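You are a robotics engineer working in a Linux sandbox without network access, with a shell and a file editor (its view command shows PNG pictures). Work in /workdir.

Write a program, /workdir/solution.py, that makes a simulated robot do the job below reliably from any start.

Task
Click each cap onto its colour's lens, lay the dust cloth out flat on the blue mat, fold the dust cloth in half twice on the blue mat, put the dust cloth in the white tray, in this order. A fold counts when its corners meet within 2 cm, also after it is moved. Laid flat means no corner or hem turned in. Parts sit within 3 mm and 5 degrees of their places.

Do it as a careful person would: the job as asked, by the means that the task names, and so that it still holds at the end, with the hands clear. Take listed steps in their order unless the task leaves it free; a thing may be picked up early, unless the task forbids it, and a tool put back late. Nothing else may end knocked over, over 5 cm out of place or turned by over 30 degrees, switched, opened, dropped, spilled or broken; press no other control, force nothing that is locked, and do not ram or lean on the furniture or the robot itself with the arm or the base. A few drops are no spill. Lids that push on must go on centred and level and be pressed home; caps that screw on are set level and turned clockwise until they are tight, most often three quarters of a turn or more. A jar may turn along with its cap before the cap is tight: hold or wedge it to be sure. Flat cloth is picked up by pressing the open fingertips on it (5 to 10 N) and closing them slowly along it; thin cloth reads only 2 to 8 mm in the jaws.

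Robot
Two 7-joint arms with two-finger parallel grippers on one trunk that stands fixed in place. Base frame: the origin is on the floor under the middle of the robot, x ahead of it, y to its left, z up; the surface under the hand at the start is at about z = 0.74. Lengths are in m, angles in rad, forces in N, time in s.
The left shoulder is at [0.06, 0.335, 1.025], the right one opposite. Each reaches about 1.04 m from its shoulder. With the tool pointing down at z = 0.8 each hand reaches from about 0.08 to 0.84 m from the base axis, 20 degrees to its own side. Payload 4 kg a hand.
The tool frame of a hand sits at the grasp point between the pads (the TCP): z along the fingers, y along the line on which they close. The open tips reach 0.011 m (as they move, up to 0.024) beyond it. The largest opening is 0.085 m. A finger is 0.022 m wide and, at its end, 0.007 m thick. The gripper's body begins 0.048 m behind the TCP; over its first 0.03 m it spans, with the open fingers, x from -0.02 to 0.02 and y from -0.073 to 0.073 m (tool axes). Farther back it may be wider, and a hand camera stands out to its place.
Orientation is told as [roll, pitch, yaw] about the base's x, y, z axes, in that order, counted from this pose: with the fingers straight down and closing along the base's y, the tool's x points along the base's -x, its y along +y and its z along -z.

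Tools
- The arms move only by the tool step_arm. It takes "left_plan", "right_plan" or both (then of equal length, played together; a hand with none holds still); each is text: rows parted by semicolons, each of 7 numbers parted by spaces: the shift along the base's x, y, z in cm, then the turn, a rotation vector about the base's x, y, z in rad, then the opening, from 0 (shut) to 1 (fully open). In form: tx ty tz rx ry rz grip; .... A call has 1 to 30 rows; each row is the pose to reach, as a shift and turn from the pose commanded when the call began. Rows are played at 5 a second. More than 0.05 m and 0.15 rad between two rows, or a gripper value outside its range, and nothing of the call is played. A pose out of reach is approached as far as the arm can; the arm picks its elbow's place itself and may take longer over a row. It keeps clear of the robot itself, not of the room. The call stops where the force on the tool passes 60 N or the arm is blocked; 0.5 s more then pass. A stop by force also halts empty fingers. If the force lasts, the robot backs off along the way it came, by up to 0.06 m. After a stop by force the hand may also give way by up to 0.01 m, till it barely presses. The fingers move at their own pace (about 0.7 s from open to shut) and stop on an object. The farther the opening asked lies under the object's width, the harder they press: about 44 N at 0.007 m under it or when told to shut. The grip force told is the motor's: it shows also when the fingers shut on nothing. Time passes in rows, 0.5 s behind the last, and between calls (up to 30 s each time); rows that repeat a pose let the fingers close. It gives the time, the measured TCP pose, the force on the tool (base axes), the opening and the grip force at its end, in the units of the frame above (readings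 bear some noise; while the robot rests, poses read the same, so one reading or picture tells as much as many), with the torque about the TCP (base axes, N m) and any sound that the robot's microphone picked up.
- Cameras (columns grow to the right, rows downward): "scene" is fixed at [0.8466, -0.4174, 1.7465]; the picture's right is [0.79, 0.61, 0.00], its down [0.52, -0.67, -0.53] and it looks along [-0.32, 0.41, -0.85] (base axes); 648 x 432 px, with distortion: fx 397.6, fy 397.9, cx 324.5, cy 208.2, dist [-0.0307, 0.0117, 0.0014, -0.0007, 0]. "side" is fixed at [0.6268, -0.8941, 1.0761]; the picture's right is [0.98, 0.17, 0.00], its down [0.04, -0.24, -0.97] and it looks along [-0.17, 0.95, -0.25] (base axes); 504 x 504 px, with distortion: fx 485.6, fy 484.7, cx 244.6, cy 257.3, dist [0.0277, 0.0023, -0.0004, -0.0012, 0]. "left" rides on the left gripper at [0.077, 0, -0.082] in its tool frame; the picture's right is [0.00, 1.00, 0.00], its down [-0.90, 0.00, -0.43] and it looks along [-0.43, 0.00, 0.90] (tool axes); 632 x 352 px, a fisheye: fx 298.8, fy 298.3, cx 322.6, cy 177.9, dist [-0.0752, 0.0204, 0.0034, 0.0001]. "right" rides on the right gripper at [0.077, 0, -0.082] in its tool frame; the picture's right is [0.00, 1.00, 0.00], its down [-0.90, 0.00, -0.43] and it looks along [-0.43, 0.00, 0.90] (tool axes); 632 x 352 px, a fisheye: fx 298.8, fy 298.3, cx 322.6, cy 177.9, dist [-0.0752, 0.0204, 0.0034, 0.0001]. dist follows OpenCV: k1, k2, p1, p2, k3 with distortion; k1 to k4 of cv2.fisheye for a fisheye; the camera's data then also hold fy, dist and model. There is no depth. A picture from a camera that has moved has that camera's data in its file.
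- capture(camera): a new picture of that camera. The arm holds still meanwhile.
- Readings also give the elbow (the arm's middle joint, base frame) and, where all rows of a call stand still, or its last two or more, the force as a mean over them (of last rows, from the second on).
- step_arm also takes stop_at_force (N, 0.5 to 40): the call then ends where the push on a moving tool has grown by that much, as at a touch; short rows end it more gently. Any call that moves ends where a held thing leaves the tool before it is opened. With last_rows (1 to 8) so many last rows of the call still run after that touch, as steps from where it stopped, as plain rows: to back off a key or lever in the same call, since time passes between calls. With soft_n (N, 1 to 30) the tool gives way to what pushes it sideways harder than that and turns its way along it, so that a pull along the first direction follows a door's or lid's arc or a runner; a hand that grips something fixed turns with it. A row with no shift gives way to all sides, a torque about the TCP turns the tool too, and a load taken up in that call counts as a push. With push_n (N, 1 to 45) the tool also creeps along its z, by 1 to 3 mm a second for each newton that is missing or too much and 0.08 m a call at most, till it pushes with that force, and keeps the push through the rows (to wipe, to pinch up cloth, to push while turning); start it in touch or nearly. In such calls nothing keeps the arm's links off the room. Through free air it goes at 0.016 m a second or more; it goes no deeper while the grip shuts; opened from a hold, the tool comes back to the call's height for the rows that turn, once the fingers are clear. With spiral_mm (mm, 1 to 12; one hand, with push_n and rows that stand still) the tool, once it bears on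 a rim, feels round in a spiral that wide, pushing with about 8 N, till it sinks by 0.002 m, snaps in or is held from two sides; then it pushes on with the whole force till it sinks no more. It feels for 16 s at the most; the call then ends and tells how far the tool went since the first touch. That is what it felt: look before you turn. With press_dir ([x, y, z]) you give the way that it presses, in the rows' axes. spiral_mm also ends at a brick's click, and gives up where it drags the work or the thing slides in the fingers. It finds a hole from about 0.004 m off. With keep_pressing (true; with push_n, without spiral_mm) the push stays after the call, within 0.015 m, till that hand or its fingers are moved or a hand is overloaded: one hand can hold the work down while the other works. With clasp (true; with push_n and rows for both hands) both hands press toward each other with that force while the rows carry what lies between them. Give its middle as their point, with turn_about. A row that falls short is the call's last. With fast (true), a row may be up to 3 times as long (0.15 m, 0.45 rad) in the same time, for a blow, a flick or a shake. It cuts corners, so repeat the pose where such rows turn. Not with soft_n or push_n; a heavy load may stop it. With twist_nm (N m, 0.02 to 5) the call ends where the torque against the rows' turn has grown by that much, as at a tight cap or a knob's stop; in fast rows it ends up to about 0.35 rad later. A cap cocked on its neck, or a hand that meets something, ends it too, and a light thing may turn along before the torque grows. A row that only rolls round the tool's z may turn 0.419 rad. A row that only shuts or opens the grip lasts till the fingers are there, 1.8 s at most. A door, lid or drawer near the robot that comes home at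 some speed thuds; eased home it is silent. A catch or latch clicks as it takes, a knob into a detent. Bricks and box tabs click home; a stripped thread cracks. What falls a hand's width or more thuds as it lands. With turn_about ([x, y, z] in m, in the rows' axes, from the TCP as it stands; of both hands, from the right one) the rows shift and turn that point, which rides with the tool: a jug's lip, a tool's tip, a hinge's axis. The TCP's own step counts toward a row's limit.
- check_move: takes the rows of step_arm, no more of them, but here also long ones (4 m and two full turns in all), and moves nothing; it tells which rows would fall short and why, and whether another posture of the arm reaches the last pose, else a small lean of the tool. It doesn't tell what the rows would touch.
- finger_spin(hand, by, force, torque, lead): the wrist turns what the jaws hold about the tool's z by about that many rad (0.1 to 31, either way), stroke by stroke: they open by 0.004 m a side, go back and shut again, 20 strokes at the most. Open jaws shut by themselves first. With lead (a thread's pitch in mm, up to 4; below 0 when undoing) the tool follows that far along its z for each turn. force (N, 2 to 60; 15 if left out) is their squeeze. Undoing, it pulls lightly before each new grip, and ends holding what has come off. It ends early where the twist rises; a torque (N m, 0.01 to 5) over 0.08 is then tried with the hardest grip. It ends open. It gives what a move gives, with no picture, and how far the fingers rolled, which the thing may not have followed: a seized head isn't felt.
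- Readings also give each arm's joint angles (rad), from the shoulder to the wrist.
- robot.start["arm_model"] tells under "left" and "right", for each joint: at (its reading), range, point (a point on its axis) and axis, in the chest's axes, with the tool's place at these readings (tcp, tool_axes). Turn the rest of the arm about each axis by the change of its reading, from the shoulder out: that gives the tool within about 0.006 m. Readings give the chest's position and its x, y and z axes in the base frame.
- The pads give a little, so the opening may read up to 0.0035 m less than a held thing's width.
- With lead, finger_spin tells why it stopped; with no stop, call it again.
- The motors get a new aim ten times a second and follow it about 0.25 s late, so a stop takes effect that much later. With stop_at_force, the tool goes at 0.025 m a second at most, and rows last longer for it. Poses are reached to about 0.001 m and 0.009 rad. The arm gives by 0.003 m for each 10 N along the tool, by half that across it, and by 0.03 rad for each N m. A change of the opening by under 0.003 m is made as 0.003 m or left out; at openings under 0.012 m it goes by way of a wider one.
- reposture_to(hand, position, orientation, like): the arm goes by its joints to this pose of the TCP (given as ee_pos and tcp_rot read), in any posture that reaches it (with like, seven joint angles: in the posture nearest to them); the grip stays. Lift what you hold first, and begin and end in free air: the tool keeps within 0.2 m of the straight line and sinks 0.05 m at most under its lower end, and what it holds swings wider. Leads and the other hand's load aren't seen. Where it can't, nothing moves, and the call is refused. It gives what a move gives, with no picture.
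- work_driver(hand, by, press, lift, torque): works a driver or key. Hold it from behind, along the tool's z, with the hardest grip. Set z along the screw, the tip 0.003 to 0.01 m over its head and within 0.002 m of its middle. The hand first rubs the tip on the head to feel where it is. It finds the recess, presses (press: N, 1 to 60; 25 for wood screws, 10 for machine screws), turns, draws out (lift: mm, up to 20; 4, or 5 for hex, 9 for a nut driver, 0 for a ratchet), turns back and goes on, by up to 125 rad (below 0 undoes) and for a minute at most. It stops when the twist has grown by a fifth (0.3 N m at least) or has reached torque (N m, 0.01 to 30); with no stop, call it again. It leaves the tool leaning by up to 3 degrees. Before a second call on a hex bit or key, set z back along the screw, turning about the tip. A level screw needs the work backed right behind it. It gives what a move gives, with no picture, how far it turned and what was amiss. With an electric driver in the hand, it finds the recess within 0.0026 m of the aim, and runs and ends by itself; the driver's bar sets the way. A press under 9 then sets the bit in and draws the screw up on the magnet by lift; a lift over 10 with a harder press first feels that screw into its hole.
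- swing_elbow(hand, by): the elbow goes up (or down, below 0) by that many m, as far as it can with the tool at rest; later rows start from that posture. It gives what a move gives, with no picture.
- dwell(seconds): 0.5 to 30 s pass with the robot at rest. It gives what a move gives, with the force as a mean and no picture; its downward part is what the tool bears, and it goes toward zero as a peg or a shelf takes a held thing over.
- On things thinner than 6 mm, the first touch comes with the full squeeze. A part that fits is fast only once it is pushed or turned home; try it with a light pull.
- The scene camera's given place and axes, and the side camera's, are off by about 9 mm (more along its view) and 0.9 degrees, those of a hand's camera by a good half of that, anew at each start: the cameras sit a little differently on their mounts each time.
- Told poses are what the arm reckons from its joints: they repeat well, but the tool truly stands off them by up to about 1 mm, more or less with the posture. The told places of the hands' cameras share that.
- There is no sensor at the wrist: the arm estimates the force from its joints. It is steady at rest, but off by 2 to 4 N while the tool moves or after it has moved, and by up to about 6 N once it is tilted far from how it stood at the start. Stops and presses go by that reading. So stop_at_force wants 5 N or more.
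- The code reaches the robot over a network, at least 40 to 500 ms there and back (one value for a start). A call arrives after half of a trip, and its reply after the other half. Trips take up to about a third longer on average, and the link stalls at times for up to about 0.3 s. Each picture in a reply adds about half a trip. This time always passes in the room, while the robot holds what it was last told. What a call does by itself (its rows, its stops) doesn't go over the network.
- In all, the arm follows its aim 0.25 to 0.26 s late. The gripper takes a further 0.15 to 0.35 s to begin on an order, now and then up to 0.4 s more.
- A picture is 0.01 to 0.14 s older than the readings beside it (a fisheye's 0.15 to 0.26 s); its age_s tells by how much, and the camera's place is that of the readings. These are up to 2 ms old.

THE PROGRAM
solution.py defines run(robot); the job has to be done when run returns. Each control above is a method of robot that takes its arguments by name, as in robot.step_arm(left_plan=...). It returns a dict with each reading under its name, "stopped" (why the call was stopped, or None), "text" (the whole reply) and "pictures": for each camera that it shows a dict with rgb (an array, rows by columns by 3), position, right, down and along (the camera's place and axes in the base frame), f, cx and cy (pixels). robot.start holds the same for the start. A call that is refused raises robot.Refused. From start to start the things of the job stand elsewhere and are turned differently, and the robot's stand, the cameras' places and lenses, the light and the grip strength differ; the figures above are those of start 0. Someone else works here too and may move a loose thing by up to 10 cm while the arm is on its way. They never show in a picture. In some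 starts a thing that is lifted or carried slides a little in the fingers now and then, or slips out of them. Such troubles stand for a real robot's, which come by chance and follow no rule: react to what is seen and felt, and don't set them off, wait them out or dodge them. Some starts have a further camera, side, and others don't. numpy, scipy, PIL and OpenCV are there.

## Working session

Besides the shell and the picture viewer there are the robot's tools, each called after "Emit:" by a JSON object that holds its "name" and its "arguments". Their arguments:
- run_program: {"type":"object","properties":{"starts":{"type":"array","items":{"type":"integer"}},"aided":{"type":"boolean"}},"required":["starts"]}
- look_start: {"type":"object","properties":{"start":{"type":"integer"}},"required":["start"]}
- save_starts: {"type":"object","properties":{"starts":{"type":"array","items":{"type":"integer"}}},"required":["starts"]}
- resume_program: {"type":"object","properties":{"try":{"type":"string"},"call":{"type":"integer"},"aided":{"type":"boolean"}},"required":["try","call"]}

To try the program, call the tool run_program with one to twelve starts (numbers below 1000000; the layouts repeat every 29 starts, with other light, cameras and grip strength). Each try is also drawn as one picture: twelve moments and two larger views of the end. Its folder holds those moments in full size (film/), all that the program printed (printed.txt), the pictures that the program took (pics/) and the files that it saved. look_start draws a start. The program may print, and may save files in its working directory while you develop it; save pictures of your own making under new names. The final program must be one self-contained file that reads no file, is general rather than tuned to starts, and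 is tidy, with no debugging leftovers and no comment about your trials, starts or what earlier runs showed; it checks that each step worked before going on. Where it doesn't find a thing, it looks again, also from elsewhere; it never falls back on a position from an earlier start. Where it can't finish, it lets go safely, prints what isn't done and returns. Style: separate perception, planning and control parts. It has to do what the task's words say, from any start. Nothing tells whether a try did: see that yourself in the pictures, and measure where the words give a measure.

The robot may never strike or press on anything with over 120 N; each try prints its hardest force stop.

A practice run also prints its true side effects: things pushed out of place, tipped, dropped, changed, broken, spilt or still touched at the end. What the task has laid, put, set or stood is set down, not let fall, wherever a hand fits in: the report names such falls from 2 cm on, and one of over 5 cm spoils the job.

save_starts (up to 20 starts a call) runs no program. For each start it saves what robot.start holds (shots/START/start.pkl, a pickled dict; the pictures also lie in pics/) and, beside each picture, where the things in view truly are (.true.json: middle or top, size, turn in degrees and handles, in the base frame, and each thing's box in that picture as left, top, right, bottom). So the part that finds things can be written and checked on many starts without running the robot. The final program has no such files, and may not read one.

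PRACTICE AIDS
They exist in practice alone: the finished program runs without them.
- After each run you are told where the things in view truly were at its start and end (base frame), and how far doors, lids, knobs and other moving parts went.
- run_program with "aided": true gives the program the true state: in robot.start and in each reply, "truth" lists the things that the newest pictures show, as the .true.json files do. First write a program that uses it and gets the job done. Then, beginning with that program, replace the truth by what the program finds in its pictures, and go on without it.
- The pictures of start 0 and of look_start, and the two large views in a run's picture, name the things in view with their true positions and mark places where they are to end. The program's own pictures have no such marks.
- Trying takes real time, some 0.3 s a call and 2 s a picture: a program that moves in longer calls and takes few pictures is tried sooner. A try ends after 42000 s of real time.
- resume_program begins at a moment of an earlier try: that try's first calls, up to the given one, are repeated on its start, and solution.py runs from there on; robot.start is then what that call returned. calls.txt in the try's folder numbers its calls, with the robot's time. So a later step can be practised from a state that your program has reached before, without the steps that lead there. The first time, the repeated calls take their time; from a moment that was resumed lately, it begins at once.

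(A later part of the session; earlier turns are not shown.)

View /workdir/runs/211_start1062/film.png

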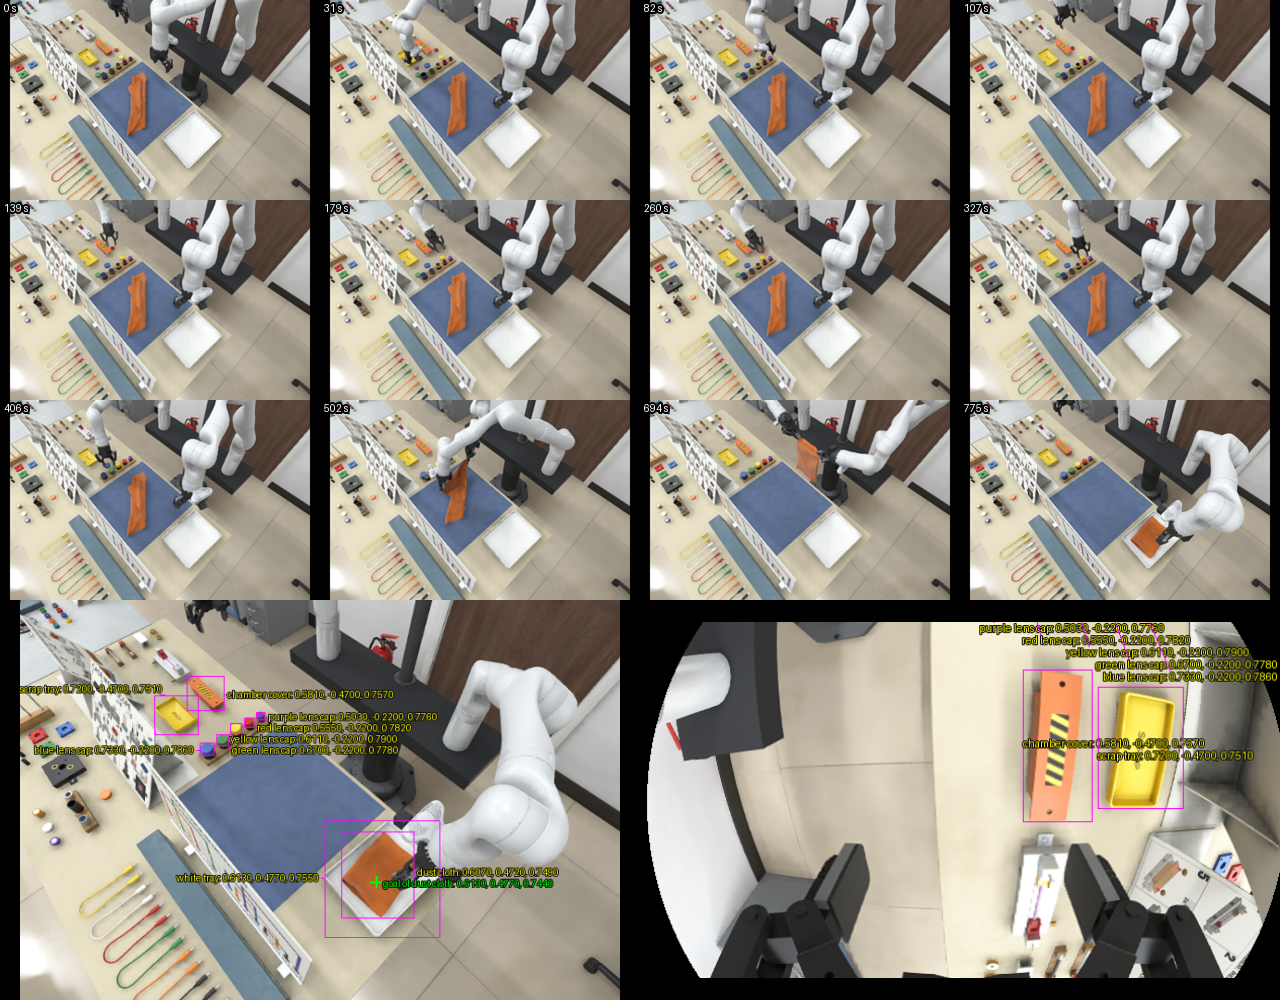

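Emit:
{"name": "run_program", "arguments": {"starts": [1069,1070,1071,1072,1073,1074,1075,1076,1077,1078,1079,1080]}}

```text
start 1069: the program ran to its end; ended at 435 s after 255 calls; force stops 0; side effects: none; picture: runs/212_start1069/film.png
truly, at the start (base frame, m): purple lens cap middle [0.623, -0.453, 0.746], turned 176.0 degrees; red lens cap middle [0.569, -0.445, 0.746], turned 24.0 degrees; yellow lens cap middle [0.502, -0.459, 0.746], turned -93.0 degrees; green lens cap middle [0.691, -0.459, 0.746], turned -123.0 degrees; blue lens cap middle [0.493, -0.573, 0.746], turned -101.0 degrees; dust cloth middle [0.714, -0.074, 0.751], its own corners [[0.606, -0.287, 0.743], [0.75, -0.205, 0.743], [0.829, 0.131, 0.761], [0.701, 0.053, 0.743]], 39% lying open; blue mat top [0.675, -0.06, 0.742], turned -90.0 degrees; white tray top [0.684, 0.352, 0.744], turned -89.0 degrees; chamber cover middle [0.58, -0.62, 0.757], turned -90.0 degrees; scrap tray middle [0.72, -0.62, 0.751], turned -90.0 degrees
truly, at the end (base frame, m): purple lens cap middle [0.503, -0.37, 0.776], turned -172.0 degrees; red lens cap middle [0.555, -0.37, 0.782], turned 50.0 degrees; yellow lens cap middle [0.611, -0.37, 0.79], turned -133.0 degrees; green lens cap middle [0.67, -0.37, 0.778], turned -135.0 degrees; blue lens cap middle [0.733, -0.37, 0.786], turned -14.0 degrees; dust cloth middle [0.678, 0.352, 0.749], its own corners [[0.577, 0.413, 0.746], [0.577, 0.416, 0.749], [0.577, 0.408, 0.751], [0.58, 0.413, 0.745]], 27% lying open; blue mat top [0.675, -0.06, 0.742], turned -90.0 degrees; white tray top [0.684, 0.352, 0.744], turned -89.0 degrees; white tray middle [0.684, 0.352, 0.755], turned -89.0 degrees; chamber cover middle [0.58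, -0.62, 0.757], turned -90.0 degrees; scrap tray middle [0.72, -0.62, 0.751], turned -90.0 degrees
Done: the lenses are capped and the folded cloth is in the tray.

start 1070: the program ran to its end; ended at 416 s after 256 calls; force stops 0; side effects: none; picture: runs/212_start1070/film.png
truly, at the start (base frame, m): purple lens cap middle [0.732, -0.282, 0.746], turned 120.0 degrees; red lens cap middle [0.648, -0.287, 0.746], turned -174.0 degrees; yellow lens cap middle [0.447, -0.266, 0.746], turned -52.0 degrees; green lens cap middle [0.497, -0.421, 0.746], turned 167.0 degrees; blue lens cap middle [0.566, -0.297, 0.746], turned -166.0 degrees; dust cloth middle [0.639, 0.078, 0.751], its own corners [[0.485, -0.102, 0.743], [0.642, -0.056, 0.743], [0.8, 0.25, 0.761], [0.658, 0.205, 0.743]], 39% lying open; blue mat top [0.675, 0.09, 0.742], turned -90.0 degrees; white tray top [0.68, 0.485, 0.744], turned -87.0 degrees; chamber cover middle [0.58, -0.47, 0.757], turned -90.0 degrees
truly, at the end (base frame, m): purple lens cap middle [0.503, -0.22, 0.776], turned 114.0 degrees; red lens cap middle [0.555, -0.22, 0.782], turned -168.0 degrees; yellow lens cap middle [0.611, -0.22, 0.79], turned -29.0 degrees; green lens cap middle [0.67, -0.22, 0.778], turned 155.0 degrees; blue lens cap middle [0.733, -0.22, 0.786], turned 177.0 degrees; dust cloth middle [0.675, 0.488, 0.75], its own corners [[0.566, 0.538, 0.746], [0.568, 0.542, 0.75], [0.571, 0.536, 0.752], [0.573, 0.541, 0.745]], 26% lying open; blue mat top [0.675, 0.09, 0.742], turned -90.0 degrees; white tray top [0.68, 0.485, 0.744], turned -87.0 degrees; chamber cover middle [0.58, -0.47, 0.757], turned -90.0 degrees; white tray middle [0.68, 0.485, 0.755], turned -87.0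 degrees; scrap tray middle [0.72, -0.47, 0.751], turned -90.0 degrees
Done: the lenses are capped and the folded cloth is in the tray.

start 1071: the program ran to its end; ended at 542 s after 267 calls; force stops 0; side effects: none; picture: runs/212_start1071/film.png
truly, at the start (base frame, m): purple lens cap middle [0.71, -0.295, 0.746], turned 78.0 degrees; red lens cap middle [0.644, -0.343, 0.746], turned -46.0 degrees; yellow lens cap middle [0.477, -0.295, 0.746], turned 17.0 degrees; green lens cap middle [0.766, -0.296, 0.746], turned -117.0 degrees; blue lens cap middle [0.505, -0.397, 0.746], turned -24.0 degrees; dust cloth middle [0.619, 0.116, 0.751], its own corners [[0.493, -0.085, 0.743], [0.639, -0.018, 0.743], [0.752, 0.31, 0.761], [0.619, 0.244, 0.743]], 39% lying open; blue mat top [0.675, 0.09, 0.742], turned -90.0 degrees; white tray top [0.662, 0.487, 0.744], turned -97.0 degrees; chamber cover middle [0.58, -0.47, 0.757], turned -90.0 degrees
truly, at the end (base frame, m): purple lens cap middle [0.503, -0.22, 0.776], turned 79.0 degrees; red lens cap middle [0.555, -0.22, 0.782], turned -75.0 degrees; yellow lens cap middle [0.611, -0.22, 0.79], turned 17.0 degrees; green lens cap middle [0.67, -0.22, 0.778], turned -117.0 degrees; blue lens cap middle [0.733, -0.22, 0.786], turned 21.0 degrees; dust cloth middle [0.653, 0.488, 0.749], its own corners [[0.561, 0.567, 0.746], [0.565, 0.569, 0.75], [0.566, 0.561, 0.753], [0.566, 0.564, 0.745]], 27% lying open; blue mat top [0.675, 0.09, 0.742], turned -90.0 degrees; white tray top [0.662, 0.487, 0.744], turned -97.0 degrees; chamber cover middle [0.58, -0.47, 0.757], turned -90.0 degrees; white tray middle [0.662, 0.487, 0.755], turned -97.0 degrees; scrap tray middle [0.72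, -0.47, 0.751], turned -90.0 degrees
Done: the lenses are capped and the folded cloth is in the tray.

start 1072: the program ran to its end; ended at 459 s after 257 calls; force stops 0; side effects: none; picture: runs/212_start1072/film.png
truly, at the start (base frame, m): purple lens cap middle [0.635, -0.489, 0.746], turned -63.0 degrees; red lens cap middle [0.568, -0.475, 0.746], turned -62.0 degrees; yellow lens cap middle [0.488, -0.599, 0.746], turned -70.0 degrees; green lens cap middle [0.743, -0.475, 0.746], turned -71.0 degrees; blue lens cap middle [0.467, -0.454, 0.746], turned -40.0 degrees; dust cloth middle [0.683, -0.044, 0.751], its own corners [[0.55, -0.241, 0.743], [0.7, -0.178, 0.743], [0.824, 0.144, 0.762], [0.687, 0.083, 0.743]], 38% lying open; blue mat top [0.675, -0.06, 0.742], turned -90.0 degrees; white tray top [0.69, 0.333, 0.744], turned -93.0 degrees; chamber cover middle [0.58, -0.62, 0.757], turned -90.0 degrees
truly, at the end (base frame, m): purple lens cap middle [0.503, -0.37, 0.776], turned -51.0 degrees; red lens cap middle [0.555, -0.37, 0.782], turned -34.0 degrees; yellow lens cap middle [0.611, -0.37, 0.79], turned -104.0 degrees; green lens cap middle [0.67, -0.37, 0.778], turned -43.0 degrees; blue lens cap middle [0.733, -0.37, 0.786], turned 0.0 degrees; dust cloth middle [0.684, 0.332, 0.748], its own corners [[0.585, 0.4, 0.745], [0.586, 0.399, 0.75], [0.589, 0.391, 0.751], [0.591, 0.403, 0.745]], 27% lying open; blue mat top [0.675, -0.06, 0.742], turned -90.0 degrees; white tray top [0.69, 0.333, 0.744], turned -93.0 degrees; white tray middle [0.69, 0.333, 0.755], turned -93.0 degrees; chamber cover middle [0.58, -0.62, 0.757], turned -90.0 degrees; scrap tray middle [0.72, -0.62, 0.751], turned -90.0 degrees
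Done: the lenses are capped and the folded cloth is in the tray.

start 1073: the program ran to its end; ended at 450 s after 274 calls; force stops 0; side effects: none; picture: runs/212_start1073/film.png
truly, at the start (base frame, m): purple lens cap middle [0.678, -0.304, 0.746], turned -99.0 degrees; red lens cap middle [0.549, -0.31, 0.746], turned -93.0 degrees; yellow lens cap middle [0.474, -0.306, 0.746], turned -72.0 degrees; green lens cap middle [0.754, -0.298, 0.746], turned -80.0 degrees; blue lens cap middle [0.472, -0.378, 0.746], turned 99.0 degrees; dust cloth middle [0.632, 0.123, 0.751], its own corners [[0.472, -0.053, 0.743], [0.631, -0.012, 0.743], [0.796, 0.29, 0.761], [0.654, 0.249, 0.743]], 39% lying open; blue mat top [0.675, 0.09, 0.742], turned -90.0 degrees; white tray top [0.618, 0.49, 0.744], turned -83.0 degrees; chamber cover middle [0.58, -0.47, 0.757], turned -90.0 degrees
truly, at the end (base frame, m): purple lens cap middle [0.503, -0.22, 0.776], turned -106.0 degrees; red lens cap middle [0.555, -0.22, 0.782], turned -110.0 degrees; yellow lens cap middle [0.611, -0.22, 0.79], turned -84.0 degrees; green lens cap middle [0.67, -0.22, 0.778], turned -74.0 degrees; blue lens cap middle [0.733, -0.22, 0.786], turned 178.0 degrees; dust cloth middle [0.61, 0.492, 0.749], its own corners [[0.502, 0.546, 0.746], [0.504, 0.546, 0.75], [0.506, 0.539, 0.753], [0.508, 0.542, 0.745]], 27% lying open; blue mat top [0.675, 0.09, 0.742], turned -90.0 degrees; white tray top [0.618, 0.49, 0.744], turned -83.0 degrees; chamber cover middle [0.58, -0.47, 0.757], turned -90.0 degrees; white tray middle [0.618, 0.49, 0.755], turned -83.0 degrees; scrap tray middle [0.72, -0.47, 0.751], turned -90.0 degrees
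Done: the lenses are capped and the folded cloth is in the tray.

start 1074: the program ran to its end; ended at 421 s after 255 calls; force stops 0; side effects: none; picture: runs/212_start1074/film.png
truly, at the start (base frame, m): purple lens cap middle [0.628, -0.434, 0.746], turned 169.0 degrees; red lens cap middle [0.605, -0.488, 0.746], turned 172.0 degrees; yellow lens cap middle [0.453, -0.407, 0.746], turned 108.0 degrees; green lens cap middle [0.717, -0.48, 0.746], turned 87.0 degrees; blue lens cap middle [0.522, -0.451, 0.746], turned 7.0 degrees; dust cloth middle [0.711, -0.026, 0.751], its own corners [[0.548, -0.199, 0.743], [0.708, -0.161, 0.743], [0.881, 0.137, 0.761], [0.736, 0.1, 0.743]], 39% lying open; blue mat top [0.675, -0.06, 0.742], turned -90.0 degrees; white tray top [0.643, 0.329, 0.744], turned -85.0 degrees; chamber cover middle [0.58, -0.62, 0.757], turned -90.0 degrees; scrap tray middle [0.72, -0.62, 0.751], turned -90.0 degrees; microscope leaflet middle [0.901, -0.54, 0.873], turned 90.0 degrees
truly, at the end (base frame, m): purple lens cap middle [0.503, -0.37, 0.776], turned -174.0 degrees; red lens cap middle [0.555, -0.37, 0.782], turned 149.0 degrees; yellow lens cap middle [0.611, -0.37, 0.79], turned 90.0 degrees; green lens cap middle [0.67, -0.37, 0.778], turned 104.0 degrees; blue lens cap middle [0.733, -0.37, 0.786], turned 82.0 degrees; dust cloth middle [0.636, 0.328, 0.749], its own corners [[0.529, 0.38, 0.746], [0.529, 0.383, 0.748], [0.534, 0.378, 0.752], [0.536, 0.382, 0.745]], 27% lying open; blue mat top [0.675, -0.06, 0.742], turned -90.0 degrees; white tray top [0.643, 0.329, 0.744], turned -85.0 degrees; white tray middle [0.643, 0.329, 0.755], turned -85.0 degrees; chamber cover middle [0.58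, -0.62, 0.757], turned -90.0 degrees; scrap tray middle [0.72, -0.62, 0.751], turned -90.0 degrees
Done: the lenses are capped and the folded cloth is in the tray.

start 1075: the program ran to its end; ended at 456 s after 255 calls; force stops 0; side effects: none; picture: runs/212_start1075/film.png
truly, at the start (base frame, m): purple lens cap middle [0.605, -0.489, 0.746], turned 126.0 degrees; red lens cap middle [0.674, -0.447, 0.746], turned -110.0 degrees; yellow lens cap middle [0.461, -0.474, 0.746], turned 21.0 degrees; green lens cap middle [0.743, -0.454, 0.746], turned -83.0 degrees; blue lens cap middle [0.536, -0.446, 0.746], turned -97.0 degrees; dust cloth middle [0.643, -0.078, 0.751], its own corners [[0.497, -0.265, 0.743], [0.652, -0.212, 0.743], [0.798, 0.099, 0.763], [0.656, 0.049, 0.743]], 39% lying open; blue mat top [0.675, -0.06, 0.742], turned -90.0 degrees; white tray top [0.658, 0.339, 0.744], turned -93.0 degrees; chamber cover middle [0.58, -0.62, 0.757], turned -90.0 degrees
truly, at the end (base frame, m): purple lens cap middle [0.503, -0.37, 0.776], turned 172.0 degrees; red lens cap middle [0.555, -0.37, 0.782], turned -95.0 degrees; yellow lens cap middle [0.611, -0.37, 0.79], turned -9.0 degrees; green lens cap middle [0.67, -0.37, 0.778], turned -61.0 degrees; blue lens cap middle [0.733, -0.37, 0.786], turned -30.0 degrees; dust cloth middle [0.651, 0.342, 0.749], its own corners [[0.55, 0.407, 0.746], [0.557, 0.414, 0.752], [0.561, 0.407, 0.754], [0.556, 0.409, 0.745]], 26% lying open; blue mat top [0.675, -0.06, 0.742], turned -90.0 degrees; white tray top [0.658, 0.339, 0.744], turned -93.0 degrees; white tray middle [0.658, 0.339, 0.755], turned -93.0 degrees; chamber cover middle [0.58, -0.62, 0.757], turned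 -90.0 degrees; scrap tray middle [0.72, -0.62, 0.751], turned -90.0 degrees
Done: the lenses are capped and the folded cloth is in the tray.

start 1076: the program ran to its end; ended at 429 s after 265 calls; force stops 0; side effects: none; picture: runs/212_start1076/film.png
truly, at the start (base frame, m): purple lens cap middle [0.68, -0.404, 0.746], turned -147.0 degrees; red lens cap middle [0.59, -0.352, 0.746], turned 109.0 degrees; yellow lens cap middle [0.658, -0.336, 0.746], turned -20.0 degrees; green lens cap middle [0.749, -0.363, 0.746], turned -108.0 degrees; blue lens cap middle [0.487, -0.395, 0.746], turned -19.0 degrees; dust cloth middle [0.631, 0.083, 0.751], its own corners [[0.51, -0.122, 0.743], [0.657, -0.049, 0.743], [0.758, 0.28, 0.761], [0.627, 0.211, 0.743]], 38% lying open; blue mat top [0.675, 0.04, 0.742], turned -90.0 degrees; white tray top [0.673, 0.436, 0.744], turned -91.0 degrees; chamber cover middle [0.58, -0.52, 0.757], turned -90.0 degrees; scrap tray middle [0.72, -0.52, 0.751], turned -90.0 degrees; microscope leaflet middle [0.901, -0.44, 0.873], turned 90.0 degrees
truly, at the end (base frame, m): purple lens cap middle [0.503, -0.27, 0.776], turned 173.0 degrees; red lens cap middle [0.555, -0.27, 0.782], turned 113.0 degrees; yellow lens cap middle [0.611, -0.27, 0.79], turned -13.0 degrees; green lens cap middle [0.67, -0.27, 0.778], turned -114.0 degrees; blue lens cap middle [0.733, -0.27, 0.786], turned 85.0 degrees; dust cloth middle [0.659, 0.434, 0.749], its own corners [[0.56, 0.502, 0.746], [0.564, 0.503, 0.748], [0.564, 0.495, 0.751], [0.564, 0.504, 0.745]], 27% lying open; blue mat top [0.675, 0.04, 0.742], turned -90.0 degrees; white tray top [0.673, 0.436, 0.744], turned -91.0 degrees; chamber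 cover middle [0.58, -0.52, 0.757], turned -90.0 degrees; white tray middle [0.673, 0.436, 0.755], turned -91.0 degrees; scrap tray middle [0.72, -0.52, 0.751], turned -90.0 degrees
Done: the lenses are capped and the folded cloth is in the tray.

start 1077: the program ran to its end; ended at 467 s after 247 calls; force stops 0; side effects: none; picture: runs/212_start1077/film.png
truly, at the start (base frame, m): purple lens cap middle [0.671, -0.426, 0.746], turned -11.0 degrees; red lens cap middle [0.643, -0.478, 0.746], turned -110.0 degrees; yellow lens cap middle [0.497, -0.482, 0.746], turned 124.0 degrees; green lens cap middle [0.738, -0.486, 0.746], turned -13.0 degrees; blue lens cap middle [0.562, -0.482, 0.746], turned -177.0 degrees; dust cloth middle [0.682, -0.032, 0.751], its own corners [[0.506, -0.194, 0.743], [0.668, -0.167, 0.743], [0.862, 0.118, 0.761], [0.715, 0.091, 0.743]], 39% lying open; blue mat top [0.675, -0.06, 0.742], turned -90.0 degrees; white tray top [0.59, 0.328, 0.744], turned -94.0 degrees; chamber cover middle [0.58, -0.62, 0.757], turned -90.0 degrees
truly, at the end (base frame, m): purple lens cap middle [0.503, -0.37, 0.776], turned -11.0 degrees; red lens cap middle [0.555, -0.37, 0.782], turned -141.0 degrees; yellow lens cap middle [0.611, -0.37, 0.79], turned 135.0 degrees; green lens cap middle [0.67, -0.37, 0.778], turned 26.0 degrees; blue lens cap middle [0.733, -0.37, 0.786], turned -138.0 degrees; dust cloth middle [0.583, 0.325, 0.748], its own corners [[0.485, 0.394, 0.746], [0.486, 0.398, 0.752], [0.489, 0.392, 0.753], [0.491, 0.391, 0.745]], 28% lying open; blue mat top [0.675, -0.06, 0.742], turned -90.0 degrees; white tray top [0.59, 0.328, 0.744], turned -94.0 degrees; white tray middle [0.59, 0.328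, 0.755], turned -94.0 degrees; chamber cover middle [0.58, -0.62, 0.757], turned -90.0 degrees; scrap tray middle [0.72, -0.62, 0.751], turned -90.0 degrees
Done: the lenses are capped and the folded cloth is in the tray.

start 1078: the program ran to its end; ended at 609 s after 320 calls; force stops 0; side effects: none; picture: runs/212_start1078/film.png
truly, at the start (base frame, m): purple lens cap middle [0.689, -0.5, 0.746], turned -97.0 degrees; red lens cap middle [0.638, -0.474, 0.746], turned -36.0 degrees; yellow lens cap middle [0.476, -0.456, 0.746], turned 136.0 degrees; green lens cap middle [0.747, -0.465, 0.746], turned 13.0 degrees; blue lens cap middle [0.55, -0.464, 0.746], turned -94.0 degrees; dust cloth middle [0.68, -0.08, 0.751], its own corners [[0.527, -0.262, 0.743], [0.684, -0.214, 0.743], [0.839, 0.092, 0.763], [0.696, 0.047, 0.743]], 39% lying open; blue mat top [0.675, -0.06, 0.742], turned -90.0 degrees; white tray top [0.597, 0.33, 0.744], turned -93.0 degrees; chamber cover middle [0.58, -0.62, 0.757], turned -90.0 degrees; scrap tray middle [0.72, -0.62, 0.751], turned -90.0 degrees
truly, at the end (base frame, m): purple lens cap middle [0.503, -0.37, 0.776], turned -79.0 degrees; red lens cap middle [0.555, -0.37, 0.782], turned -7.0 degrees; yellow lens cap middle [0.611, -0.37, 0.79], turned 116.0 degrees; green lens cap middle [0.67, -0.37, 0.778], turned 35.0 degrees; blue lens cap middle [0.733, -0.37, 0.786], turned -73.0 degrees; dust cloth middle [0.591, 0.329, 0.75], its own corners [[0.49, 0.396, 0.747], [0.491, 0.396, 0.748], [0.495, 0.395, 0.75], [0.494, 0.39, 0.745]], 26% lying open; blue mat top [0.675, -0.06, 0.742], turned -90.0 degrees; white tray top [0.597, 0.33, 0.744], turned -93.0 degrees; white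 tray middle [0.597, 0.33, 0.755], turned -93.0 degrees; chamber cover middle [0.58, -0.62, 0.757], turned -90.0 degrees; scrap tray middle [0.72, -0.62, 0.751], turned -90.0 degrees
yellow cap: it has slid in the fingers
cloth: the fingers missed the middle of an edge
Done: the lenses are capped and the folded cloth is in the tray.

start 1079: the program ran to its end; ended at 483 s after 266 calls; force stops 0; side effects: none; picture: runs/212_start1079/film.png
truly, at the start (base frame, m): purple lens cap middle [0.639, -0.476, 0.746], turned -38.0 degrees; red lens cap middle [0.642, -0.535, 0.746], turned 106.0 degrees; yellow lens cap middle [0.476, -0.527, 0.746], turned -172.0 degrees; green lens cap middle [0.753, -0.498, 0.746], turned -91.0 degrees; blue lens cap middle [0.537, -0.498, 0.746], turned -89.0 degrees; dust cloth middle [0.678, -0.07, 0.751], its own corners [[0.54, -0.264, 0.743], [0.694, -0.205, 0.743], [0.821, 0.115, 0.762], [0.683, 0.057, 0.743]], 39% lying open; blue mat top [0.675, -0.11, 0.742], turned -90.0 degrees; white tray top [0.72, 0.288, 0.744], turned -89.0 degrees; chamber cover middle [0.58, -0.67, 0.757], turned -90.0 degrees
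truly, at the end (base frame, m): purple lens cap middle [0.503, -0.42, 0.776], turned -37.0 degrees; red lens cap middle [0.555, -0.42, 0.782], turned 82.0 degrees; yellow lens cap middle [0.611, -0.42, 0.79], turned -163.0 degrees; green lens cap middle [0.67, -0.42, 0.778], turned -74.0 degrees; blue lens cap middle [0.733, -0.42, 0.786], turned -60.0 degrees; dust cloth middle [0.713, 0.288, 0.75], its own corners [[0.608, 0.346, 0.746], [0.61, 0.347, 0.75], [0.612, 0.34, 0.753], [0.616, 0.347, 0.745]], 27% lying open; blue mat top [0.675, -0.11, 0.742], turned -90.0 degrees; white tray top [0.72, 0.288, 0.744], turned -89.0 degrees; white tray middle [0.72, 0.288, 0.755], turned -89.0 degrees; chamber cover middle [0.58, -0.67, 0.757], turned -90.0 degrees; scrap tray middle [0.72, -0.67, 0.751], turned -90.0 degrees
Done: the lenses are capped and the folded cloth is in the tray.

start 1080: the program ran to its end; ended at 384 s after 255 calls; force stops 0; side effects: none; picture: runs/212_start1080/film.png
truly, at the start (base frame, m): purple lens cap middle [0.68, -0.535, 0.746], turned -69.0 degrees; red lens cap middle [0.608, -0.531, 0.746], turned 180.0 degrees; yellow lens cap middle [0.454, -0.494, 0.746], turned 151.0 degrees; green lens cap middle [0.766, -0.503, 0.746], turned -88.0 degrees; blue lens cap middle [0.524, -0.535, 0.746], turned -81.0 degrees; dust cloth middle [0.64, -0.094, 0.751], its own corners [[0.561, -0.318, 0.743], [0.692, -0.219, 0.743], [0.725, 0.125, 0.762], [0.61, 0.031, 0.743]], 39% lying open; blue mat top [0.675, -0.11, 0.742], turned -90.0 degrees; white tray top [0.675, 0.291, 0.744], turned -87.0 degrees; chamber cover middle [0.58, -0.67, 0.757], turned -90.0 degrees; scrap tray middle [0.72, -0.67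, 0.751], turned -90.0 degrees
truly, at the end (base frame, m): purple lens cap middle [0.503, -0.42, 0.776], turned -52.0 degrees; red lens cap middle [0.555, -0.42, 0.782], turned -146.0 degrees; yellow lens cap middle [0.611, -0.42, 0.79], turned 180.0 degrees; green lens cap middle [0.67, -0.42, 0.778], turned -88.0 degrees; blue lens cap middle [0.733, -0.42, 0.786], turned -23.0 degrees; dust cloth middle [0.668, 0.295, 0.748], its own corners [[0.559, 0.346, 0.746], [0.56, 0.347, 0.75], [0.565, 0.34, 0.752], [0.564, 0.347, 0.745]], 27% lying open; blue mat top [0.675, -0.11, 0.742], turned -90.0 degrees; white tray top [0.675, 0.291, 0.744], turned -87.0 degrees; white tray middle [0.675, 0.291, 0.755], turned -87.0 degrees; chamber cover middle [0.58, -0.67, 0.757], turned -90.0 degrees; scrap tray middle [0.72, -0.67, 0.751], turned -90.0 degrees
Done: the lenses are capped and the folded cloth is in the tray.
```

Emit:
{"name": "run_program", "arguments": {"starts": [1081,1082,1083,1084,1085,1086,1087]}}

```text
start 1081: the program ran to its end; ended at 458 s after 255 calls; force stops 0; side effects: none; picture: runs/213_start1081/film.png
truly, at the start (base frame, m): purple lens cap middle [0.692, -0.31, 0.746], turned 9.0 degrees; red lens cap middle [0.477, -0.403, 0.746], turned -41.0 degrees; yellow lens cap middle [0.51, -0.294, 0.746], turned -5.0 degrees; green lens cap middle [0.762, -0.327, 0.746], turned 72.0 degrees; blue lens cap middle [0.573, -0.312, 0.746], turned -97.0 degrees; dust cloth middle [0.673, 0.112, 0.751], its own corners [[0.528, -0.075, 0.743], [0.683, -0.023, 0.743], [0.826, 0.291, 0.76], [0.685, 0.24, 0.743]], 39% lying open; blue mat top [0.675, 0.09, 0.742], turned -90.0 degrees; white tray top [0.592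, 0.49, 0.744], turned -88.0 degrees; chamber cover middle [0.58, -0.47, 0.757], turned -90.0 degrees; scrap tray middle [0.72, -0.47, 0.751], turned -90.0 degrees
truly, at the end (base frame, m): purple lens cap middle [0.503, -0.22, 0.776], turned 1.0 degrees; red lens cap middle [0.555, -0.22, 0.782], turned -58.0 degrees; yellow lens cap middle [0.611, -0.22, 0.79], turned 32.0 degrees; green lens cap middle [0.67, -0.22, 0.778], turned 72.0 degrees; blue lens cap middle [0.733, -0.22, 0.786], turned -74.0 degrees; dust cloth middle [0.587, 0.49, 0.749], its own corners [[0.483, 0.549, 0.746], [0.483, 0.548, 0.748], [0.483, 0.543, 0.752], [0.487, 0.547, 0.745]], 27% lying open; blue mat top [0.675, 0.09, 0.742], turned -90.0 degrees; white tray top [0.592, 0.49, 0.744], turned -88.0 degrees; chamber cover middle [0.58, -0.47, 0.757], turned -90.0 degrees; white tray middle [0.592, 0.49, 0.755], turned -88.0 degrees; scrap tray middle [0.72, -0.47, 0.751], turned -90.0 degrees
yellow cap: it was not between the fingers
Done: the lenses are capped and the folded cloth is in the tray.

start 1082: the program ran to its end; ended at 826 s after 481 calls; force stops 0; side effects: none; picture: runs/213_start1082/film.png
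truly, at the start (base frame, m): purple lens cap middle [0.485, -0.581, 0.746], turned -110.0 degrees; red lens cap middle [0.679, -0.479, 0.746], turned 103.0 degrees; yellow lens cap middle [0.658, -0.418, 0.746], turned -49.0 degrees; green lens cap middle [0.75, -0.443, 0.746], turned 30.0 degrees; blue lens cap middle [0.543, -0.479, 0.746], turned -11.0 degrees; dust cloth middle [0.638, -0.034, 0.751], its own corners [[0.515, -0.236, 0.743], [0.662, -0.167, 0.743], [0.77, 0.16, 0.762], [0.636, 0.094, 0.743]], 39% lying open; blue mat top [0.675, -0.06, 0.742], turned -90.0 degrees; white tray top [0.581, 0.329, 0.744], turned -91.0 degrees; chamber cover middle [0.58, -0.62, 0.757], turned -90.0 degrees; white tray middle [0.581, 0.329, 0.755], turned -91.0 degrees
truly, at the end (base frame, m): purple lens cap middle [0.503, -0.37, 0.776], turned -128.0 degrees; red lens cap middle [0.555, -0.37, 0.782], turned 80.0 degrees; yellow lens cap middle [0.659, -0.42, 0.746], turned -50.0 degrees; green lens cap middle [0.75, -0.443, 0.746], turned 30.0 degrees; blue lens cap middle [0.733, -0.37, 0.786], turned 57.0 degrees; dust cloth middle [0.574, 0.331, 0.748], its own corners [[0.473, 0.397, 0.745], [0.475, 0.392, 0.748], [0.476, 0.387, 0.753], [0.48, 0.398, 0.745]], 27% lying open; blue mat top [0.675, -0.06, 0.742], turned -90.0 degrees; white tray top [0.581, 0.329, 0.744], turned -91.0 degrees; white tray middle [0.581, 0.329, 0.755], turned -91.0 degrees; chamber cover middle [0.58, -0.62, 0.757], turned -90.0 degrees; scrap tray middle [0.72, -0.62, 0.751], turned -90.0 degrees
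yellow cap: it did not find its seat
yellow cap: it is not in sight
yellow cap: it is not in sight
yellow cap: it is not in sight
yellow cap: it is not in sight
yellow cap: it is not in sight
yellow cap: it is not in sight
yellow cap: it is not in sight
Not done: the yellow cap, the green cap.

start 1083: the program ran to its end; ended at 504 s after 277 calls; force stops 0; side effects: none; picture: runs/213_start1083/film.png
truly, at the start (base frame, m): purple lens cap middle [0.492, -0.493, 0.746], turned 87.0 degrees; red lens cap middle [0.463, -0.393, 0.746], turned 129.0 degrees; yellow lens cap middle [0.538, -0.421, 0.746], turned -98.0 degrees; green lens cap middle [0.746, -0.416, 0.746], turned -86.0 degrees; blue lens cap middle [0.662, -0.394, 0.746], turned -164.0 degrees; dust cloth middle [0.634, 0.02, 0.751], its own corners [[0.554, -0.204, 0.743], [0.687, -0.106, 0.743], [0.722, 0.237, 0.761], [0.605, 0.144, 0.743]], 39% lying open; blue mat top [0.675, -0.01, 0.742], turned -90.0 degrees; white tray top [0.602, 0.39, 0.744], turned -89.0 degrees; chamber cover middle [0.58, -0.57, 0.757], turned -90.0 degrees; white tray middle [0.602, 0.39, 0.755], turned -89.0 degrees
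truly, at the end (base frame, m): purple lens cap middle [0.503, -0.32, 0.776], turned 62.0 degrees; red lens cap middle [0.555, -0.32, 0.782], turned 112.0 degrees; yellow lens cap middle [0.611, -0.32, 0.79], turned -97.0 degrees; green lens cap middle [0.67, -0.32, 0.778], turned -64.0 degrees; blue lens cap middle [0.733, -0.32, 0.786], turned -149.0 degrees; dust cloth middle [0.599, 0.389, 0.749], its own corners [[0.493, 0.44, 0.747], [0.494, 0.446, 0.748], [0.497, 0.44, 0.751], [0.496, 0.44, 0.745]], 27% lying open; blue mat top [0.675, -0.01, 0.742], turned -90.0 degrees; white tray top [0.601, 0.39, 0.744], turned -89.0 degrees; white tray middle [0.601, 0.39, 0.755], turned -89.0 degrees; chamber cover middle [0.58, -0.57, 0.757], turned -90.0 degrees; scrap tray middle [0.72, -0.57, 0.751], turned -90.0 degrees
blue cap: it left the fingers on the way
blue cap: it is not on its lens
Done: the lenses are capped and the folded cloth is in the tray.

start 1084: the program ran to its end; ended at 410 s after 274 calls; force stops 0; side effects: none; picture: runs/213_start1084/film.png
truly, at the start (base frame, m): purple lens cap middle [0.668, -0.382, 0.746], turned -58.0 degrees; red lens cap middle [0.583, -0.361, 0.746], turned -135.0 degrees; yellow lens cap middle [0.457, -0.303, 0.746], turned 86.0 degrees; green lens cap middle [0.515, -0.344, 0.746], turned 5.0 degrees; blue lens cap middle [0.478, -0.424, 0.746], turned -132.0 degrees; dust cloth middle [0.643, 0.032, 0.751], its own corners [[0.534, -0.18, 0.743], [0.676, -0.097, 0.743], [0.76, 0.236, 0.761], [0.631, 0.159, 0.743]], 38% lying open; blue mat top [0.675, 0.04, 0.742], turned -90.0 degrees; white tray top [0.603, 0.418, 0.744], turned -91.0 degrees; chamber cover middle [0.58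, -0.52, 0.757], turned -90.0 degrees; scrap tray middle [0.72, -0.52, 0.751], turned -90.0 degrees; microscope leaflet middle [0.901, -0.44, 0.873], turned 90.0 degrees
truly, at the end (base frame, m): purple lens cap middle [0.503, -0.27, 0.776], turned -36.0 degrees; red lens cap middle [0.555, -0.27, 0.782], turned -112.0 degrees; yellow lens cap middle [0.611, -0.27, 0.79], turned 57.0 degrees; green lens cap middle [0.67, -0.27, 0.778], turned 29.0 degrees; blue lens cap middle [0.733, -0.27, 0.786], turned -35.0 degrees; dust cloth middle [0.596, 0.417, 0.749], its own corners [[0.497, 0.483, 0.747], [0.497, 0.483, 0.751], [0.496, 0.476, 0.753], [0.501, 0.48, 0.745]], 27% lying open; blue mat top [0.675, 0.04, 0.742], turned -90.0 degrees; white tray top [0.603, 0.418, 0.744], turned -91.0 degrees; chamber cover middle [0.58, -0.52, 0.757], turned -90.0 degrees; white tray middle [0.603, 0.418, 0.755], turned -91.0 degrees; scrap tray middle [0.72, -0.52, 0.751], turned -90.0 degrees
purple cap: it was not between the fingers
Done: the lenses are capped and the folded cloth is in the tray.

start 1085: the program ran to its end; ended at 542 s after 286 calls; force stops 0; side effects: none; picture: runs/213_start1085/film.png
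truly, at the start (base frame, m): purple lens cap middle [0.64, -0.492, 0.746], turned 77.0 degrees; red lens cap middle [0.678, -0.404, 0.746], turned 83.0 degrees; yellow lens cap middle [0.484, -0.451, 0.746], turned 12.0 degrees; green lens cap middle [0.744, -0.415, 0.746], turned -23.0 degrees; blue lens cap middle [0.585, -0.412, 0.746], turned -113.0 degrees; dust cloth middle [0.727, -0.045, 0.751], its own corners [[0.62, -0.258, 0.743], [0.764, -0.175, 0.743], [0.842, 0.159, 0.762], [0.714, 0.082, 0.743]], 39% lying open; blue mat top [0.675, -0.01, 0.742], turned -90.0 degrees; white tray top [0.64, 0.403, 0.744], turned -91.0 degrees; chamber cover middle [0.58, -0.57, 0.757], turned -90.0 degrees; scrap tray middle [0.72, -0.57, 0.751], turned -90.0 degrees
truly, at the end (base frame, m): purple lens cap middle [0.503, -0.32, 0.776], turned 88.0 degrees; red lens cap middle [0.555, -0.32, 0.782], turned 111.0 degrees; yellow lens cap middle [0.611, -0.32, 0.79], turned -11.0 degrees; green lens cap middle [0.67, -0.32, 0.778], turned 8.0 degrees; blue lens cap middle [0.733, -0.32, 0.786], turned -84.0 degrees; dust cloth middle [0.633, 0.406, 0.75], its own corners [[0.53, 0.468, 0.745], [0.53, 0.465, 0.748], [0.534, 0.46, 0.75], [0.537, 0.467, 0.745]], 27% lying open; blue mat top [0.675, -0.01, 0.742], turned -90.0 degrees; white tray top [0.64, 0.403, 0.744], turned -91.0 degrees; white tray middle [0.64, 0.403, 0.755], turned -91.0 degrees; chamber cover middle [0.58, -0.57, 0.757], turned -90.0 degrees; scrap tray middle [0.72, -0.57, 0.751], turned -90.0 degrees
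cloth: the fingers missed the middle of an edge
Done: the lenses are capped and the folded cloth is in the tray.

start 1086: the program ran to its end; ended at 444 s after 276 calls; force stops 0; side effects: none; picture: runs/213_start1086/film.png
truly, at the start (base frame, m): purple lens cap middle [0.667, -0.4, 0.746], turned -1.0 degrees; red lens cap middle [0.607, -0.423, 0.746], turned -87.0 degrees; yellow lens cap middle [0.455, -0.392, 0.746], turned -18.0 degrees; green lens cap middle [0.742, -0.405, 0.746], turned -67.0 degrees; blue lens cap middle [0.541, -0.421, 0.746], turned 109.0 degrees; dust cloth middle [0.655, 0.016, 0.751], its own corners [[0.489, -0.154, 0.743], [0.65, -0.119, 0.743], [0.825, 0.176, 0.761], [0.682, 0.14, 0.743]], 39% lying open; blue mat top [0.675, -0.01, 0.742], turned -90.0 degrees; white tray top [0.646, 0.384, 0.744], turned -96.0 degrees; chamber cover middle [0.58, -0.57, 0.757], turned -90.0 degrees
truly, at the end (base frame, m): purple lens cap middle [0.503, -0.32, 0.776], turned -19.0 degrees; red lens cap middle [0.555, -0.32, 0.782], turned -109.0 degrees; yellow lens cap middle [0.611, -0.32, 0.79], turned -20.0 degrees; green lens cap middle [0.67, -0.32, 0.778], turned -86.0 degrees; blue lens cap middle [0.733, -0.32, 0.786], turned -164.0 degrees; dust cloth middle [0.639, 0.383, 0.748], its own corners [[0.548, 0.457, 0.746], [0.546, 0.461, 0.747], [0.548, 0.453, 0.751], [0.551, 0.457, 0.745]], 26% lying open; blue mat top [0.675, -0.01, 0.742], turned -90.0 degrees; white tray top [0.646, 0.384, 0.744], turned -96.0 degrees; white tray middle [0.646, 0.384, 0.755], turned -96.0 degrees; chamber cover middle [0.58, -0.57, 0.757], turned -90.0 degrees; scrap tray middle [0.72, -0.57, 0.751],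 turned -90.0 degrees
blue cap: it has slid in the fingers
Done: the lenses are capped and the folded cloth is in the tray.

start 1087: the program ran to its end; ended at 450 s after 257 calls; force stops 0; side effects: none; picture: runs/213_start1087/film.png
truly, at the start (base frame, m): purple lens cap middle [0.658, -0.553, 0.746], turned -27.0 degrees; red lens cap middle [0.624, -0.489, 0.746], turned -94.0 degrees; yellow lens cap middle [0.485, -0.549, 0.746], turned 66.0 degrees; green lens cap middle [0.723, -0.531, 0.746], turned 39.0 degrees; blue lens cap middle [0.567, -0.509, 0.746], turned -86.0 degrees; dust cloth middle [0.622, -0.125, 0.751], its own corners [[0.536, -0.346, 0.743], [0.671, -0.251, 0.743], [0.716, 0.092, 0.761], [0.597, 0.001, 0.743]], 39% lying open; blue mat top [0.675, -0.11, 0.742], turned -90.0 degrees; white tray top [0.654, 0.273, 0.744], turned -86.0 degrees; chamber cover middle [0.58, -0.67, 0.757], turned -90.0 degrees; scrap tray middle [0.72, -0.67, 0.751], turned -90.0 degrees
truly, at the end (base frame, m): purple lens cap middle [0.503, -0.42, 0.776], turned 3.0 degrees; red lens cap middle [0.555, -0.42, 0.782], turned -130.0 degrees; yellow lens cap middle [0.611, -0.42, 0.79], turned 65.0 degrees; green lens cap middle [0.67, -0.42, 0.778], turned 0.0 degrees; blue lens cap middle [0.733, -0.42, 0.786], turned 13.0 degrees; dust cloth middle [0.648, 0.272, 0.75], its own corners [[0.539, 0.329, 0.746], [0.541, 0.324, 0.748], [0.543, 0.318, 0.75], [0.548, 0.329, 0.745]], 27% lying open; blue mat top [0.675, -0.11, 0.742], turned -90.0 degrees; white tray top [0.654, 0.273, 0.744], turned -86.0 degrees; white tray middle [0.654, 0.273, 0.755], turned -86.0 degrees; chamber cover middle [0.58, -0.67, 0.757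], turned -90.0 degrees; scrap tray middle [0.72, -0.67, 0.751], turned -90.0 degrees
Done: the lenses are capped and the folded cloth is in the tray.
```

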